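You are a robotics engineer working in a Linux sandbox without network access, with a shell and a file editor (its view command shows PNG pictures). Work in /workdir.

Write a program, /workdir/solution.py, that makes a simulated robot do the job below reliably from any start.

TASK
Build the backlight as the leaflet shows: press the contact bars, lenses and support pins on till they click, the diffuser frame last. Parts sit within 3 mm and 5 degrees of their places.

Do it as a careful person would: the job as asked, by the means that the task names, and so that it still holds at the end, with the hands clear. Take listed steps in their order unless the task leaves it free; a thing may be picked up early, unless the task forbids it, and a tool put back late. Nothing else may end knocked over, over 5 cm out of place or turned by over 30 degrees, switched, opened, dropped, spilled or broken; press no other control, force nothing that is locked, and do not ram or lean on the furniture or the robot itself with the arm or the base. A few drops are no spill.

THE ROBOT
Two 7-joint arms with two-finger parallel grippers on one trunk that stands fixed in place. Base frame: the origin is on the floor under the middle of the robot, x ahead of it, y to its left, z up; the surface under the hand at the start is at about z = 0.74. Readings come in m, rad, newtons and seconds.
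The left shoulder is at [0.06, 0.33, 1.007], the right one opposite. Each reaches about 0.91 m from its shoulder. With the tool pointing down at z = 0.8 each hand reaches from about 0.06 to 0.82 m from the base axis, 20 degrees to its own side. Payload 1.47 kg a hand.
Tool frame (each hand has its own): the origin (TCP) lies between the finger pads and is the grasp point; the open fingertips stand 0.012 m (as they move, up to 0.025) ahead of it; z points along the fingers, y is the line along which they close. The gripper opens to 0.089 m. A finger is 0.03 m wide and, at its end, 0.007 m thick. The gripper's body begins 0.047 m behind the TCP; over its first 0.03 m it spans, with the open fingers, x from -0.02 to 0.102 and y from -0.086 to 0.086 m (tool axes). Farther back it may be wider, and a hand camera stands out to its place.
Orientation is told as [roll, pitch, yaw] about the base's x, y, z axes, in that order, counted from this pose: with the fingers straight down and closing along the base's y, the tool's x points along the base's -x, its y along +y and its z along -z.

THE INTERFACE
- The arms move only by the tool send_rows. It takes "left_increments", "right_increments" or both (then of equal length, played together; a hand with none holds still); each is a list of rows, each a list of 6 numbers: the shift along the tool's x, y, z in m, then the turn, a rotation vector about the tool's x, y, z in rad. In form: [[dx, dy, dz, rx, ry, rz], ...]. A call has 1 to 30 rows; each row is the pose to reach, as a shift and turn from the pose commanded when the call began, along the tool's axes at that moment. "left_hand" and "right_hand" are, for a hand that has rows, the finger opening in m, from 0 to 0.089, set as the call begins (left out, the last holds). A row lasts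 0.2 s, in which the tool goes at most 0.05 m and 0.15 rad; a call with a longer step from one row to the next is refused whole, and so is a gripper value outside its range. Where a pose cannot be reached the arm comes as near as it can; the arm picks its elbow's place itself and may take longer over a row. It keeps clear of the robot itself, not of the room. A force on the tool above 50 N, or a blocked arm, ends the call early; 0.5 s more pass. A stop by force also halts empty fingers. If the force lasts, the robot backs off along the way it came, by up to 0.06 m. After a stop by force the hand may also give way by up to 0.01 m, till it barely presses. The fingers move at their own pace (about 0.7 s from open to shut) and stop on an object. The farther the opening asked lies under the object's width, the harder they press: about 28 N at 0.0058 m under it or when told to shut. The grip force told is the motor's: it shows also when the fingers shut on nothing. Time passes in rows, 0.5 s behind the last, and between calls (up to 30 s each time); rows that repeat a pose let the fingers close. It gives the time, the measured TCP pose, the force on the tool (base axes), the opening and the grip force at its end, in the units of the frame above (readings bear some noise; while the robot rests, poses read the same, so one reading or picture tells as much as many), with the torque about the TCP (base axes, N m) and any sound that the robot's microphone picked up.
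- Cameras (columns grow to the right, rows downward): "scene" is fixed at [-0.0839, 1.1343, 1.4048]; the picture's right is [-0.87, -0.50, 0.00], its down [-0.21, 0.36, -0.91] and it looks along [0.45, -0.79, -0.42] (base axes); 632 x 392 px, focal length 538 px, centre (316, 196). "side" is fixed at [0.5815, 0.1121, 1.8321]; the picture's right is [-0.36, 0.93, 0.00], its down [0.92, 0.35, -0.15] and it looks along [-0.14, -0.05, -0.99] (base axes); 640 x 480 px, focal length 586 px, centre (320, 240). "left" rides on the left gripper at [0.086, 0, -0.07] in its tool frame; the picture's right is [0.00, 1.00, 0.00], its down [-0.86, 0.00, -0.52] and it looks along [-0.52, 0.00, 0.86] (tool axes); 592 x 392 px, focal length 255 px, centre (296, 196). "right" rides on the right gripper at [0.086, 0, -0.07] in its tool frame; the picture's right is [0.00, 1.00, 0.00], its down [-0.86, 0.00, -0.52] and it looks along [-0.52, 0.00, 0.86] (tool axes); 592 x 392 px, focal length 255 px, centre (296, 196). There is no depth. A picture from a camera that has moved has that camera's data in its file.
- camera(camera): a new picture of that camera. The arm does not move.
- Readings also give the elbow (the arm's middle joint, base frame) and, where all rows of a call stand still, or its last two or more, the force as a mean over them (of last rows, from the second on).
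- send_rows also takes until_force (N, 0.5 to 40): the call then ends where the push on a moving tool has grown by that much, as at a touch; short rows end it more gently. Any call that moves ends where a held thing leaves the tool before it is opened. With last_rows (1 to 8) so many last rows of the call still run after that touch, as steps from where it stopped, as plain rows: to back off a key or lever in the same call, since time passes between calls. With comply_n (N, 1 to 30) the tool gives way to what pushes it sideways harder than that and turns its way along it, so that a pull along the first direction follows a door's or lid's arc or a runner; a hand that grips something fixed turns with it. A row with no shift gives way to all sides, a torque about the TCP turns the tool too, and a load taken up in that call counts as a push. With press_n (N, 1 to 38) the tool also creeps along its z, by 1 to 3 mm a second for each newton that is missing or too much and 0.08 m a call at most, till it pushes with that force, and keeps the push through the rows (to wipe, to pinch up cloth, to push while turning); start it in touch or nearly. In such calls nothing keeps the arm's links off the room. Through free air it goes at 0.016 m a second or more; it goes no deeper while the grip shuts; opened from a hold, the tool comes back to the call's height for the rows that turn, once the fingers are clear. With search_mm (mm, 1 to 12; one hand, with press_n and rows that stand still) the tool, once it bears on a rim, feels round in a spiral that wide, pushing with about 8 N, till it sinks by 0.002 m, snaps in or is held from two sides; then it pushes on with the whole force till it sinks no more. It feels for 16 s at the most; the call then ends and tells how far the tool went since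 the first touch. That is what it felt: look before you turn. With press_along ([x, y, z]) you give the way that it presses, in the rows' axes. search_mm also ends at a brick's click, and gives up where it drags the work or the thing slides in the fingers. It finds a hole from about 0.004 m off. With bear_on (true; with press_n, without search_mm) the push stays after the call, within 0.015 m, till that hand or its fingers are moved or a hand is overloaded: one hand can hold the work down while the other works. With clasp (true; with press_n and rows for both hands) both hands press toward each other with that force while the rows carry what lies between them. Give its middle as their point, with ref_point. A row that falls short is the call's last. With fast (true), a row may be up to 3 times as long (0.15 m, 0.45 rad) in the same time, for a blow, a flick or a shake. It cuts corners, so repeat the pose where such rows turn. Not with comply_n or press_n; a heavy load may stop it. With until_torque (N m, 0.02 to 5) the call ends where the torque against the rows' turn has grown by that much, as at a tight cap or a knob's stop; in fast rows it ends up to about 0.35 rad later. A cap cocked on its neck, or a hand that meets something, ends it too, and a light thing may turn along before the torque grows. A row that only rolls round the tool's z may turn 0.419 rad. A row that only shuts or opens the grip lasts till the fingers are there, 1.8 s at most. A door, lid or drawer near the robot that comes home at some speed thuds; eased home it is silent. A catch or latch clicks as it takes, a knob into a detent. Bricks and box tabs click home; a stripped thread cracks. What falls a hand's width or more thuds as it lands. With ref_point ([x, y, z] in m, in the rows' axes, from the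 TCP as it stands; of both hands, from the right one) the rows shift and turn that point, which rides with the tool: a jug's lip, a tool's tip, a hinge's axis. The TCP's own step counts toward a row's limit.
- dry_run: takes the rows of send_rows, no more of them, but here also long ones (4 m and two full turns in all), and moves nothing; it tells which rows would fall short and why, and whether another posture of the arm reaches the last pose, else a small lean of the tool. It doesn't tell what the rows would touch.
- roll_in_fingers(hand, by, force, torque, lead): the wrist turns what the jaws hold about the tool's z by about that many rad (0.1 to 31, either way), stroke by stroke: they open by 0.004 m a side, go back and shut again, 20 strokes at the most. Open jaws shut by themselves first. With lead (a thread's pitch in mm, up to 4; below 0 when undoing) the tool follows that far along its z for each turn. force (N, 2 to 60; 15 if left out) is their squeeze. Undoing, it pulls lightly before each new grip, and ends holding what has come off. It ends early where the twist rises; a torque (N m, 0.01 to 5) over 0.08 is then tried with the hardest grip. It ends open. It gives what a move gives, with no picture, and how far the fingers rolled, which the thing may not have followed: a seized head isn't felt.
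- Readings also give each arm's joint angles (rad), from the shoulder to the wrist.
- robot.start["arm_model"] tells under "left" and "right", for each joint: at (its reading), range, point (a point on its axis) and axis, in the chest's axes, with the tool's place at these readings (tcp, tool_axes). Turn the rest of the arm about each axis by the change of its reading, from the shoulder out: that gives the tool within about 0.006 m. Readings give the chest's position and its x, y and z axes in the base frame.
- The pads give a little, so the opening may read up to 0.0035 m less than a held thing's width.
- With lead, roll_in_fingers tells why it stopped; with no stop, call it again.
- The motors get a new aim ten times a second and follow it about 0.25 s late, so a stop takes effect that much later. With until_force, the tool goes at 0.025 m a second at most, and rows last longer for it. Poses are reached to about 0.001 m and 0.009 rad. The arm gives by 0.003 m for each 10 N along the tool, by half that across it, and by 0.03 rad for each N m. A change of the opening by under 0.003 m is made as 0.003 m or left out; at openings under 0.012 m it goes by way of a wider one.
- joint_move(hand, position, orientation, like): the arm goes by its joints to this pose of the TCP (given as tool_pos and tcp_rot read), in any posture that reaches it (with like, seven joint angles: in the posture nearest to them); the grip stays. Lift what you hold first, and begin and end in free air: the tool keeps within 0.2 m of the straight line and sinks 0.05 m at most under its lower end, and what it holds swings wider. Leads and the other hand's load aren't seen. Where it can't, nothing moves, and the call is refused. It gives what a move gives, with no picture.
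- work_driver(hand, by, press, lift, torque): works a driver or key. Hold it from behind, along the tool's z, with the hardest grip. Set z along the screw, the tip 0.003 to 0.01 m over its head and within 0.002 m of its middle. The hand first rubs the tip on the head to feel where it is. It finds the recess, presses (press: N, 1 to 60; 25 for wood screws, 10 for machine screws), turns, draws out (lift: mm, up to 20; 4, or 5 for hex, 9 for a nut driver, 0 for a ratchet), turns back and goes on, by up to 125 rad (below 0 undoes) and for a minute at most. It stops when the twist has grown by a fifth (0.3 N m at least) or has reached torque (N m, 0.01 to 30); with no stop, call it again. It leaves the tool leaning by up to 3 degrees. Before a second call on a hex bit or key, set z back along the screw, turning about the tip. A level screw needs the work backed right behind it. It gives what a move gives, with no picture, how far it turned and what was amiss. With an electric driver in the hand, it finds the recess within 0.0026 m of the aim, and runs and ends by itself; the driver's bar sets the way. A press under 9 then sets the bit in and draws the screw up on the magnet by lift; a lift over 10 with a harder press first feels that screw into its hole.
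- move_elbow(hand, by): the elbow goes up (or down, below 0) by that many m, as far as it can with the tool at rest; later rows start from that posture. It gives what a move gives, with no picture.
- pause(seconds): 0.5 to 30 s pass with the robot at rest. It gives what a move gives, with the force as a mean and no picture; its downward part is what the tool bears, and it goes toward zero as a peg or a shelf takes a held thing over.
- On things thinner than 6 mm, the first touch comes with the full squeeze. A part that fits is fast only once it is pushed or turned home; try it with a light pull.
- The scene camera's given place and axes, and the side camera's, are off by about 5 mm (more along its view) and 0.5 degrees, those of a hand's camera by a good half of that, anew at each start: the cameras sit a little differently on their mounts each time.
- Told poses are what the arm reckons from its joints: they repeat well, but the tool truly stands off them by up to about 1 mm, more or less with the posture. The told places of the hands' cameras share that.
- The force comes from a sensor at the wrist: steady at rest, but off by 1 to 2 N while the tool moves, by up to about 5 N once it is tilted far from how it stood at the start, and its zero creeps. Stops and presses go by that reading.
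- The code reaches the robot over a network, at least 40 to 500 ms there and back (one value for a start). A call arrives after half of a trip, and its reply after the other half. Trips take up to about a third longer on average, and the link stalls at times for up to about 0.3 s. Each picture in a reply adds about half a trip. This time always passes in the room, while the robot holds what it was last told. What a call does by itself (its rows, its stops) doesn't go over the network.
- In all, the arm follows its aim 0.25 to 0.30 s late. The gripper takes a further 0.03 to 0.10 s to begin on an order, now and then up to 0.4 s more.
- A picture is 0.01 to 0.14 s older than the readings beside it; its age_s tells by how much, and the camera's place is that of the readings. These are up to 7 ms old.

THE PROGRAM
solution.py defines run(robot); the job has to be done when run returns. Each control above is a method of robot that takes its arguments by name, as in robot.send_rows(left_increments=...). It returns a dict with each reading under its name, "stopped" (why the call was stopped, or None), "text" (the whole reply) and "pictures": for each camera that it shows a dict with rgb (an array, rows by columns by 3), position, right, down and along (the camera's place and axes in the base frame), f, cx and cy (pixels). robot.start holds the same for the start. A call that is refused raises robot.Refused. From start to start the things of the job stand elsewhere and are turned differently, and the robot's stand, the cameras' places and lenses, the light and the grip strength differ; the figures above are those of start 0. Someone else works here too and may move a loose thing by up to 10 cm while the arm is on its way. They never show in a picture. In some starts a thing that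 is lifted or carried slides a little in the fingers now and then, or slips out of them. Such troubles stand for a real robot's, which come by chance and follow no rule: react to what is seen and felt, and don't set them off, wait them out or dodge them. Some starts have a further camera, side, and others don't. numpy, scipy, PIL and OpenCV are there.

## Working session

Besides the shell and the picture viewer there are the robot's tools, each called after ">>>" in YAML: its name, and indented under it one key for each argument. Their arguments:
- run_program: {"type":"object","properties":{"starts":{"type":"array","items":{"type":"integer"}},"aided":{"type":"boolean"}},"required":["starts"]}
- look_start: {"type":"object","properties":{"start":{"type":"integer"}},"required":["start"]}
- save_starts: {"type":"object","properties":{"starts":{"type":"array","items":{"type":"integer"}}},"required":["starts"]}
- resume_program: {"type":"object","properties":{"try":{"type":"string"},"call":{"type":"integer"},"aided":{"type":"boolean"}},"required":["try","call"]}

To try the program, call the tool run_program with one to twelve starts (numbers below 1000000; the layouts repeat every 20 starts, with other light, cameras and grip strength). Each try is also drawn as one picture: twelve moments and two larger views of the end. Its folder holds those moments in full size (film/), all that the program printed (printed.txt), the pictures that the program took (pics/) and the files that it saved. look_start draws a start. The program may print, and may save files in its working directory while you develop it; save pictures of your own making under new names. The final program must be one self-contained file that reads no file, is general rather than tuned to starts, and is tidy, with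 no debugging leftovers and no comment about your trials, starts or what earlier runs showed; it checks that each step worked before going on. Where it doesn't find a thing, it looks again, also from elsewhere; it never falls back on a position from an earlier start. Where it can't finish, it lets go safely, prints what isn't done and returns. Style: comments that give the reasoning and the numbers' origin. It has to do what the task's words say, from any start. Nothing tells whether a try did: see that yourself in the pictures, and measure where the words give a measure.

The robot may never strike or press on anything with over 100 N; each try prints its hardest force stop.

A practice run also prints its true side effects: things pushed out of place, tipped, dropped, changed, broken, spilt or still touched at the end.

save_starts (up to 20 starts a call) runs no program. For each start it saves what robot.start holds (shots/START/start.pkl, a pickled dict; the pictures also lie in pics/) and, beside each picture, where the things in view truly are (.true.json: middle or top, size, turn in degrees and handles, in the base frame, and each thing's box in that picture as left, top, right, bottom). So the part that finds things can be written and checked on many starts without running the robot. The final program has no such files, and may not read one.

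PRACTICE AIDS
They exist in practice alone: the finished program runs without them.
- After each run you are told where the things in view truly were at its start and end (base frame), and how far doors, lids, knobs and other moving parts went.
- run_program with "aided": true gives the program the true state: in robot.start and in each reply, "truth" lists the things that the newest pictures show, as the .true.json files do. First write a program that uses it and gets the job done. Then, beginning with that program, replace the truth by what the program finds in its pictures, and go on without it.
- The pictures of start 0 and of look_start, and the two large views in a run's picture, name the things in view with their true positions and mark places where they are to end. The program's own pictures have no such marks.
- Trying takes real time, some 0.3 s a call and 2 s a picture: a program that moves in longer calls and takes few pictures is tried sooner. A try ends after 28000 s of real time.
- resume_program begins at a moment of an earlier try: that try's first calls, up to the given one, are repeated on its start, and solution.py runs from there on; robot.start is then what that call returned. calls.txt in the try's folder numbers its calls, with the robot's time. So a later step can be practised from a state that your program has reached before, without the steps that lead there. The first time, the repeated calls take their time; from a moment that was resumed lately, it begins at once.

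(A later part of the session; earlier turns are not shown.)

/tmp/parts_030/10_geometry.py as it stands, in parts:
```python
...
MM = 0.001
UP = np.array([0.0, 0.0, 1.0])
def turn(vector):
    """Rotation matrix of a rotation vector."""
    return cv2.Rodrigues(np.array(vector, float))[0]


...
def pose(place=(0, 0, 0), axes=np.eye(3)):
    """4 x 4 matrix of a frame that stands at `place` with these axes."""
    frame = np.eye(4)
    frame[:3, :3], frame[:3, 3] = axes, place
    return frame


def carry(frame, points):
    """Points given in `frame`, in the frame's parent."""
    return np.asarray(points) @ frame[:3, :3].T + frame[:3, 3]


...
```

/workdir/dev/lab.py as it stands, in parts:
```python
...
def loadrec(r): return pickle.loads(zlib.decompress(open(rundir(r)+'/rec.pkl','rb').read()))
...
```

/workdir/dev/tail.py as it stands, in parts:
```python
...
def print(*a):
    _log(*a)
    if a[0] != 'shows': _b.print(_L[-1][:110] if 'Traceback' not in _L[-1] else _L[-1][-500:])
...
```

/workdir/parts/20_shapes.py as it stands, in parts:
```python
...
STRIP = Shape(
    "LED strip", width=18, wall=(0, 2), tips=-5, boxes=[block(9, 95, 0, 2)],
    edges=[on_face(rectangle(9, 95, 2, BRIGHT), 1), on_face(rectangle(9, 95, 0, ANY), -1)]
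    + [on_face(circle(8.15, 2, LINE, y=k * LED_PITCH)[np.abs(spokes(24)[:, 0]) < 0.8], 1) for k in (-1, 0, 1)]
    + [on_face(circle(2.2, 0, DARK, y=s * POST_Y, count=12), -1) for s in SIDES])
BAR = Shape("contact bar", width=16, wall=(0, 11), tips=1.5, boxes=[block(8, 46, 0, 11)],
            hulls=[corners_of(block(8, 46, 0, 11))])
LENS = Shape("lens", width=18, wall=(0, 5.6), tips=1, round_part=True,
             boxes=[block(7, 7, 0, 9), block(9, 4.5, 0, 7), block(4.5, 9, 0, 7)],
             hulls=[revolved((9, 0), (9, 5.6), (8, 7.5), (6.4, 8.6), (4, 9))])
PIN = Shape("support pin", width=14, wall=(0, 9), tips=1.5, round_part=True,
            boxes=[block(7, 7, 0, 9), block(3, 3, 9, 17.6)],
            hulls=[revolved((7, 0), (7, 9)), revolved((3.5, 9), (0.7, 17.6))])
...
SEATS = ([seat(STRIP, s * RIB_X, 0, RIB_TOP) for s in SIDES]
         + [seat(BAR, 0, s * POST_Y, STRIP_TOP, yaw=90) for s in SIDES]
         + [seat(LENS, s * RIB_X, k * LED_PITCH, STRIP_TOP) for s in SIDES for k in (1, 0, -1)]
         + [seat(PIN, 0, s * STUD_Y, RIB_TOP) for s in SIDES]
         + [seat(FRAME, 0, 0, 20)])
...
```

>>> run_program:
  starts: [200,202,205,208,211,213,216,219]
  aided: true

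```text
start 200: the program ran to its end; ended at 936 s after 519 calls; force stops 0; side effects: none; picture: runs/030_start200/film.png
truly, at the start (base frame, m): led strip middle [0.406, 0.055, 0.761], turned -90.0 degrees; led strip middle [0.454, 0.055, 0.761], turned -90.0 degrees; led lens middle [0.573, -0.145, 0.754], turned -90.0 degrees; led lens middle [0.573, -0.2, 0.754], turned -90.0 degrees; led lens middle [0.702, -0.208, 0.744], turned 15.0 degrees; led lens middle [0.459, -0.13, 0.754], turned 9.0 degrees; led lens middle [0.424, -0.24, 0.754], turned 147.0 degrees; led lens middle [0.628, -0.255, 0.754], turned -90.0 degrees; support pin middle [0.503, -0.16, 0.759], turned -90.0 degrees; contact bar middle [0.43, 0.375, 0.755], turned -90.0 degrees; support pin middle [0.665, -0.278, 0.757], turned 21.0 degrees; contact bar middle [0.43, 0.305, 0.755], turned -90.0 degrees; diffuser frame middle [0.583, 0.343, 0.761], turned -90.0 degrees; backlight work board middle [0.528, 0.075, 0.766], turned -90.0 degrees; backlight pan middle [0.573, 0.055, 0.764], turned -90.0 degrees
truly, at the end (base frame, m): led strip middle [0.539, 0.054, 0.762], turned -90.0 degrees; led strip middle [0.605, 0.054, 0.762], turned -90.0 degrees; led lens middle [0.605, 0.102, 0.766], turned -30.0 degrees; led lens middle [0.539, 0.102, 0.766], turned -60.0 degrees; led lens middle [0.539, 0.006, 0.766], turned 45.0 degrees; led lens middle [0.605, 0.006, 0.766], turned 10.0 degrees; led lens middle [0.539, 0.054, 0.766], turned 177.0 degrees; led lens middle [0.605, 0.054, 0.766], turned -60.0 degrees; support pin middle [0.572, 0.078, 0.769], turned -90.0 degrees; contact bar middle [0.572, -0.029, 0.767], turned -90.0 degrees; support pin middle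 [0.572, 0.03, 0.769], turned -98.0 degrees; contact bar middle [0.572, 0.137, 0.767], turned -90.0 degrees; diffuser frame middle [0.572, 0.054, 0.781], turned -90.0 degrees
[519 p77 936s] The backlight is built.

start 202: the program ran to its end; ended at 765 s after 460 calls; force stops 0; side effects: none; picture: runs/030_start202/film.png
truly, at the start (base frame, m): led strip middle [0.356, -0.045, 0.761], turned -90.0 degrees; led strip middle [0.404, -0.045, 0.761], turned -90.0 degrees; led lens middle [0.523, -0.245, 0.754], turned -90.0 degrees; led lens middle [0.523, -0.3, 0.754], turned -90.0 degrees; led lens middle [0.724, -0.373, 0.744], turned 62.0 degrees; led lens middle [0.377, -0.177, 0.754], turned 36.0 degrees; led lens middle [0.337, -0.286, 0.754], turned -161.0 degrees; led lens middle [0.578, -0.355, 0.754], turned -90.0 degrees; support pin middle [0.453, -0.26, 0.759], turned -90.0 degrees; contact bar middle [0.38, 0.275, 0.755], turned -90.0 degrees; support pin middle [0.605, -0.457, 0.747], turned 60.0 degrees; contact bar middle [0.35, 0.163, 0.755], turned -90.0 degrees; diffuser frame middle [0.533, 0.243, 0.761], turned -90.0 degrees; backlight pan middle [0.523, -0.045, 0.764], turned -90.0 degrees; backlight work board middle [0.478, -0.025, 0.766], turned -90.0 degrees; backlight leaflet middle [0.778, -0.017, 0.873], turned -88.0 degrees
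truly, at the end (base frame, m): led strip middle [0.49, -0.046, 0.762], turned -90.0 degrees; led strip middle [0.556, -0.046, 0.762], turned -90.0 degrees; led lens middle [0.556, 0.002, 0.766], turned -60.0 degrees; led lens middle [0.556, -0.046, 0.766], turned -60.0 degrees; led lens middle [0.491, -0.094, 0.766], turned 92.0 degrees; led lens middle [0.49, -0.046, 0.766], turned 51.0 degrees; led lens middle [0.49, 0.002, 0.766], turned -131.0 degrees; led lens middle [0.557, -0.094, 0.766], turned -60.0 degrees; support pin middle [0.524, -0.022, 0.769], turned -91.0 degrees; contact bar middle [0.524, -0.129, 0.767], turned 90.0 degrees; support pin middle [0.524, -0.07, 0.769], turned 61.0 degrees; contact bar middle [0.524, 0.037, 0.767], turned -90.0 degrees; diffuser frame middle [0.524, -0.046, 0.781], turned -90.0 degrees
[460 p67 765s] The backlight is built.

start 205: the program ran to its end; ended at 864 s after 493 calls; force stops 0; side effects: none; picture: runs/030_start205/film.png
truly, at the start (base frame, m): led strip middle [0.306, -0.145, 0.761], turned -90.0 degrees; led strip middle [0.354, -0.145, 0.761], turned -90.0 degrees; led lens middle [0.473, -0.345, 0.754], turned -90.0 degrees; led lens middle [0.473, -0.4, 0.754], turned -90.0 degrees; led lens middle [0.303, -0.382, 0.754], turned -163.0 degrees; led lens middle [0.43, -0.322, 0.754], turned -108.0 degrees; led lens middle [0.601, -0.416, 0.744], turned 34.0 degrees; led lens middle [0.528, -0.455, 0.754], turned -90.0 degrees; support pin middle [0.403, -0.36, 0.759], turned -90.0 degrees; contact bar middle [0.33, 0.175, 0.755], turned -90.0 degrees; support pin middle [0.563, -0.388, 0.757], turned -124.0 degrees; contact bar middle [0.33, 0.105, 0.755], turned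 -90.0 degrees; diffuser frame middle [0.483, 0.143, 0.761], turned -90.0 degrees; backlight pan middle [0.473, -0.145, 0.764], turned -90.0 degrees; backlight work board middle [0.428, -0.125, 0.766], turned -90.0 degrees; backlight leaflet middle [0.726, -0.155, 0.873], turned -94.0 degrees
truly, at the end (base frame, m): led strip middle [0.44, -0.146, 0.762], turned -90.0 degrees; led strip middle [0.506, -0.146, 0.762], turned -90.0 degrees; led lens middle [0.506, -0.146, 0.766], turned -60.0 degrees; led lens middle [0.506, -0.194, 0.766], turned -60.0 degrees; led lens middle [0.44, -0.098, 0.766], turned -74.0 degrees; led lens middle [0.506, -0.098, 0.766], turned -78.0 degrees; led lens middle [0.44, -0.146, 0.766], turned -45.0 degrees; support pin middle [0.473, -0.121, 0.769], turned -31.0 degrees; contact bar middle [0.473, -0.228, 0.767], turned -90.0 degrees; support pin middle [0.473, -0.169, 0.769], turned -75.0 degrees; contact bar middle [0.473, -0.062, 0.767], turned -90.0 degrees; diffuser frame middle [0.473, -0.145, 0.781], turned -90.0 degrees; backlight pan middle [0.473, -0.145, 0.764], turned -90.0 degrees; backlight work board middle [0.428, -0.125, 0.766], turned -90.0 degrees
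[493 p74 864s] The backlight is built.

start 208: the program ran to its end; ended at 911 s after 541 calls; force stops 0; side effects: none; picture: runs/030_start208/film.png
truly, at the start (base frame, m): led strip middle [0.456, -0.095, 0.761], turned -90.0 degrees; led strip middle [0.504, -0.095, 0.761], turned -90.0 degrees; led lens middle [0.623, -0.295, 0.754], turned -90.0 degrees; led lens middle [0.623, -0.35, 0.754], turned -90.0 degrees; led lens middle [0.475, -0.35, 0.754], turned 108.0 degrees; led lens middle [0.757, -0.184, 0.744], turned -26.0 degrees; led lens middle [0.678, -0.35, 0.754], turned -90.0 degrees; led lens middle [0.678, -0.405, 0.754], turned -90.0 degrees; support pin middle [0.553, -0.31, 0.759], turned -90.0 degrees; contact bar middle [0.48, 0.225, 0.755], turned -90.0 degrees; support pin middle [0.466, -0.41, 0.757], turned -158.0 degrees; contact bar middle [0.483, 0.124, 0.755], turned 99.0 degrees; diffuser frame middle [0.633, 0.193, 0.761], turned -90.0 degrees; backlight work board middle [0.578, -0.075, 0.766], turned -90.0 degrees; backlight pan middle [0.623, -0.095, 0.764], turned -90.0 degrees
truly, at the end (base frame, m): led strip middle [0.589, -0.095, 0.762], turned -90.0 degrees; led strip middle [0.655, -0.095, 0.762], turned -90.0 degrees; led lens middle [0.655, -0.047, 0.766], turned -75.0 degrees; led lens middle [0.589, -0.047, 0.766], turned -53.0 degrees; led lens middle [0.589, -0.143, 0.766], turned -101.0 degrees; led lens middle [0.655, -0.095, 0.766], turned -15.0 degrees; led lens middle [0.655, -0.143, 0.766], turned -36.0 degrees; contact bar middle [0.622, -0.011, 0.767], turned -90.0 degrees; contact bar middle [0.622, -0.177, 0.767], turned 90.0 degrees; diffuser frame middle [0.622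, -0.094, 0.781], turned -90.0 degrees
[98 p22 180s] Setback: the contact bar is no longer where it was.
[269 p45 460s] Setback: the right arm was stopped in row 5 (right hand): the held thing left the tool; the com
[541 p82 911s] The backlight is built.

start 211: the program ran to its end; ended at 1171 s after 530 calls; force stops 0; side effects: none; picture: runs/030_start211/film.png
truly, at the start (base frame, m): led strip middle [0.306, -0.045, 0.761], turned -90.0 degrees; led strip middle [0.354, -0.045, 0.761], turned -90.0 degrees; led lens middle [0.473, -0.245, 0.754], turned -90.0 degrees; led lens middle [0.473, -0.3, 0.754], turned -90.0 degrees; led lens middle [0.333, -0.321, 0.754], turned 164.0 degrees; led lens middle [0.571, -0.237, 0.754], turned -18.0 degrees; led lens middle [0.56, -0.405, 0.754], turned 54.0 degrees; led lens middle [0.528, -0.355, 0.754], turned -90.0 degrees; support pin middle [0.403, -0.26, 0.759], turned -90.0 degrees; contact bar middle [0.33, 0.275, 0.755], turned -90.0 degrees; support pin middle [0.403, -0.33, 0.759], turned -90.0 degrees; contact bar middle [0.33, 0.205, 0.755], turned -90.0 degrees; diffuser frame middle [0.483, 0.243, 0.761], turned -90.0 degrees; backlight pan middle [0.473, -0.045, 0.764], turned -90.0 degrees; backlight work board middle [0.428, -0.025, 0.766], turned -90.0 degrees; backlight leaflet middle [0.72, -0.112, 0.873], turned -89.0 degrees
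truly, at the end (base frame, m): led strip middle [0.439, -0.046, 0.762], turned -90.0 degrees; led strip middle [0.505, -0.046, 0.762], turned -90.0 degrees; led lens middle [0.505, -0.046, 0.766], turned -72.0 degrees; led lens middle [0.505, -0.094, 0.766], turned -60.0 degrees; led lens middle [0.505, 0.002, 0.766], turned -33.0 degrees; led lens middle [0.439, -0.046, 0.766], turned 69.0 degrees; led lens middle [0.439, -0.094, 0.766], turned -60.0 degrees; contact bar middle [0.472, 0.037, 0.767], turned -90.0 degrees; support pin middle [0.472, -0.07, 0.769], turned -31.0 degrees; diffuser frame middle [0.472, -0.046, 0.781], turned -90.0 degrees
[107 p22 248s] Setback: the left arm was stopped in row 5 (left hand): the held thing left the tool; the comma
[530 p88 1171s] The backlight is built.

start 213: the program ran to its end; ended at 902 s after 492 calls; force stops 0; side effects: none; picture: runs/030_start213/film.png
truly, at the start (base frame, m): led strip middle [0.356, -0.145, 0.761], turned -90.0 degrees; led strip middle [0.404, -0.145, 0.761], turned -90.0 degrees; led lens middle [0.523, -0.345, 0.754], turned -90.0 degrees; led lens middle [0.523, -0.4, 0.754], turned -90.0 degrees; led lens middle [0.356, -0.448, 0.754], turned -56.0 degrees; led lens middle [0.365, -0.353, 0.754], turned 10.0 degrees; led lens middle [0.611, -0.396, 0.754], turned 134.0 degrees; led lens middle [0.578, -0.455, 0.754], turned -90.0 degrees; support pin middle [0.453, -0.36, 0.759], turned -90.0 degrees; contact bar middle [0.38, 0.175, 0.755], turned -90.0 degrees; support pin middle [0.4, -0.439, 0.757], turned 103.0 degrees; contact bar middle [0.38, 0.105, 0.755], turned -90.0 degrees; diffuser frame middle [0.533, 0.143, 0.761], turned -90.0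 degrees; backlight work board middle [0.478, -0.125, 0.766], turned -90.0 degrees; backlight pan middle [0.523, -0.145, 0.764], turned -90.0 degrees; backlight leaflet middle [0.788, -0.096, 0.873], turned -91.0 degrees
truly, at the end (base frame, m): led strip middle [0.49, -0.146, 0.762], turned -90.0 degrees; led strip middle [0.557, -0.146, 0.762], turned -90.0 degrees; led lens middle [0.557, -0.146, 0.766], turned -75.0 degrees; led lens middle [0.556, -0.194, 0.766], turned -60.0 degrees; led lens middle [0.49, -0.146, 0.766], turned -10.0 degrees; led lens middle [0.557, -0.098, 0.766], turned 41.0 degrees; led lens middle [0.49, -0.098, 0.766], turned -136.0 degrees; led lens middle [0.49, -0.194, 0.766], turned -60.0 degrees; support pin middle [0.524, -0.122, 0.769], turned -90.0 degrees; contact bar middle [0.524, -0.229, 0.767], turned -90.0 degrees; support pin middle [0.524, -0.17, 0.769], turned -75.0 degrees; contact bar middle [0.524, -0.063, 0.767], turned -90.0 degrees; diffuser frame middle [0.524, -0.146, 0.781], turned -90.0 degrees; backlight pan middle [0.524, -0.146, 0.764], turned -90.0 degrees; backlight work board middle [0.478, -0.125, 0.766], turned -90.0 degrees
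[163 p30 317s] Setback: the right arm was stopped in row 4 (right hand): the held thing left the tool; the com
[492 p74 902s] The backlight is built.

start 216: the program ran to its end; ended at 1017 s after 485 calls; force stops 0; side effects: none; picture: runs/030_start216/film.png
truly, at the start (base frame, m): led strip middle [0.306, -0.095, 0.761], turned -90.0 degrees; led strip middle [0.354, -0.095, 0.761], turned -90.0 degrees; led lens middle [0.473, -0.295, 0.754], turned -90.0 degrees; led lens middle [0.473, -0.35, 0.754], turned -90.0 degrees; led lens middle [0.351, -0.393, 0.754], turned -53.0 degrees; led lens middle [0.584, -0.222, 0.754], turned 46.0 degrees; led lens middle [0.56, -0.37, 0.754], turned 148.0 degrees; led lens middle [0.528, -0.405, 0.754], turned -90.0 degrees; support pin middle [0.403, -0.31, 0.759], turned -90.0 degrees; contact bar middle [0.33, 0.225, 0.755], turned -90.0 degrees; support pin middle [0.317, -0.376, 0.757], turned 57.0 degrees; contact bar middle [0.33, 0.155, 0.755], turned -90.0 degrees; diffuser frame middle [0.483, 0.193, 0.761], turned -90.0 degrees; backlight pan middle [0.473, -0.095, 0.764], turned -90.0 degrees; backlight work board middle [0.428, -0.075, 0.766], turned -90.0 degrees; backlight leaflet middle [0.73, -0.031, 0.873], turned -93.0 degrees
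truly, at the end (base frame, m): led strip middle [0.44, -0.096, 0.762], turned -90.0 degrees; led strip middle [0.506, -0.096, 0.762], turned -90.0 degrees; led lens middle [0.506, -0.048, 0.766], turned -60.0 degrees; led lens middle [0.44, -0.096, 0.766], turned -60.0 degrees; led lens middle [0.44, -0.048, 0.766], turned -8.0 degrees; led lens middle [0.44, -0.144, 0.766], turned 61.0 degrees; led lens middle [0.506, -0.144, 0.766], turned 118.0 degrees; led lens middle [0.506, -0.096, 0.766], turned -60.0 degrees; support pin middle [0.473, -0.072, 0.769], turned -90.0 degrees; contact bar middle [0.473, -0.179, 0.767], turned -90.0 degrees; support pin middle [0.473, -0.12, 0.769], turned -85.0 degrees; contact bar middle [0.473, -0.013, 0.767], turned -90.0 degrees; diffuser frame middle [0.473, -0.096, 0.781], turned -90.0 degrees; backlight pan middle [0.473, -0.096, 0.764], turned -90.0 degrees; backlight work board middle [0.428, -0.075, 0.766], turned -90.0 degrees
[485 p73 1016s] The backlight is built.

start 219: the program ran to its end; ended at 879 s after 487 calls; force stops 0; side effects: none; picture: runs/030_start219/film.png
truly, at the start (base frame, m): led strip middle [0.256, 0.005, 0.761], turned -90.0 degrees; led strip middle [0.304, 0.005, 0.761], turned -90.0 degrees; led lens middle [0.423, -0.195, 0.754], turned -90.0 degrees; led lens middle [0.423, -0.25, 0.754], turned -90.0 degrees; led lens middle [0.516, -0.341, 0.754], turned -3.0 degrees; led lens middle [0.301, -0.176, 0.754], turned -100.0 degrees; led lens middle [0.505, -0.228, 0.754], turned 125.0 degrees; led lens middle [0.478, -0.305, 0.754], turned -90.0 degrees; support pin middle [0.353, -0.21, 0.759], turned -90.0 degrees; contact bar middle [0.288, 0.397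, 0.755], turned 97.0 degrees; contact bar middle [0.28, 0.255, 0.755], turned -90.0 degrees; diffuser frame middle [0.433, 0.293, 0.761], turned -90.0 degrees; backlight pan middle [0.423, 0.005, 0.764], turned -90.0 degrees; backlight work board middle [0.378, 0.025, 0.766], turned -90.0 degrees; backlight leaflet middle [0.69, -0.024, 0.873], turned -89.0 degrees
truly, at the end (base frame, m): led strip middle [0.39, 0.004, 0.762], turned -90.0 degrees; led strip middle [0.456, 0.004, 0.762], turned -90.0 degrees; led lens middle [0.39, 0.052, 0.766], turned -60.0 degrees; led lens middle [0.39, -0.044, 0.766], turned -60.0 degrees; led lens middle [0.39, 0.004, 0.766], turned 12.0 degrees; led lens middle [0.456, -0.044, 0.766], turned -100.0 degrees; led lens middle [0.456, 0.052, 0.766], turned 170.0 degrees; led lens middle [0.456, 0.004, 0.766], turned -60.0 degrees; support pin middle [0.423, 0.028, 0.769], turned -90.0 degrees; contact bar middle [0.423, -0.079, 0.767], turned 90.0 degrees; contact bar middle [0.423, 0.087, 0.767], turned -90.0 degrees; diffuser frame middle [0.423, 0.004, 0.781], turned -90.0 degrees
[487 p75 879s] The backlight is built.
```

```bash
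cd /workdir; cat > dev/verify.py <<'E'
# aided runs: each seat against the newest truth before the frame, and the sounds
exec(open('/workdir/dev/lab.py').read())
H={STRIP:2,BAR:5.5,LENS:4.5,PIN:8.75}; N={STRIP:'strip',BAR:'bar',LENS:'lens',PIN:'pin'}
for r in sorted(glob.glob(f'/workdir/runs/{sys.argv[1]}*')):
    rec=[x for x in loadrec(r) if not isinstance(x[2],str)]; text=' '.join(x[2]['text'] for x in rec); best=None
    for name,a,rep in rec:
        T=rep.get('truth') or []; pan=[t for t in T if t['name'].endswith('pan')]
        if not pan: continue
        P=pose(np.array(pan[0]['centre'])-14*MM*UP,turn(np.radians(pan[0]['yaw']+90)*UP))
        e=[min([np.linalg.norm(carry(P@s.frame,H[s.shape]*MM*UP)-t['centre']) for t in T if t['name'].endswith(N[s.shape])]+[9]) for s in SEATS[:12]]
        if best is None or max(e)<=max(best) or max(e)<.003: best=e
    log=open(r+'/log.txt').read()
    print(r[-12:],'worst %.1f mm'%(max(best)*1000),'snaps',text.count('heard: snap'),'pops',len(re.findall('heard:.*?pop',text)) if 'pop' in text else 0,'thuds',text.count('thud'),'searches',log.count("'search_mm'"),'presses28',log.count("'press_n': 28"),'setbacks',log.count('Setback'),'refused',log.count('REFUSED'),'noplan',log.count('plan None'),'falsecf',log.count('-> None'))
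E
python dev/verify.py 030; grep -h "hardest\|force stop" runs/030*/printed.txt | head -3; ls runs/030_start200
```

```text
030_start200 worst 0.5 mm snaps 11 pops 0 thuds 0 searches 1 presses28 1 setbacks 0 refused 0 noplan 0 falsecf 0
030_start202 worst 0.5 mm snaps 11 pops 0 thuds 0 searches 1 presses28 1 setbacks 0 refused 0 noplan 0 falsecf 0
030_start205 worst 1.1 mm snaps 11 pops 0 thuds 0 searches 0 presses28 0 setbacks 0 refused 0 noplan 0 falsecf 0
030_start208 worst 1.1 mm snaps 11 pops 0 thuds 0 searches 0 presses28 0 setbacks 2 refused 0 noplan 0 falsecf 2
030_start211 worst 0.5 mm snaps 11 pops 0 thuds 0 searches 0 presses28 0 setbacks 1 refused 0 noplan 0 falsecf 5
030_start213 worst 0.5 mm snaps 11 pops 0 thuds 0 searches 0 presses28 0 setbacks 1 refused 0 noplan 0 falsecf 0
030_start216 worst 1.1 mm snaps 11 pops 0 thuds 0 searches 0 presses28 0 setbacks 0 refused 0 noplan 0 falsecf 1
030_start219 worst 1.1 mm snaps 11 pops 0 thuds 0 searches 0 presses28 0 setbacks 0 refused 0 noplan 0 falsecf 2
calls.txt
film
film.png
log.txt
pics
printed.txt
rec.pkl
solution.py
```

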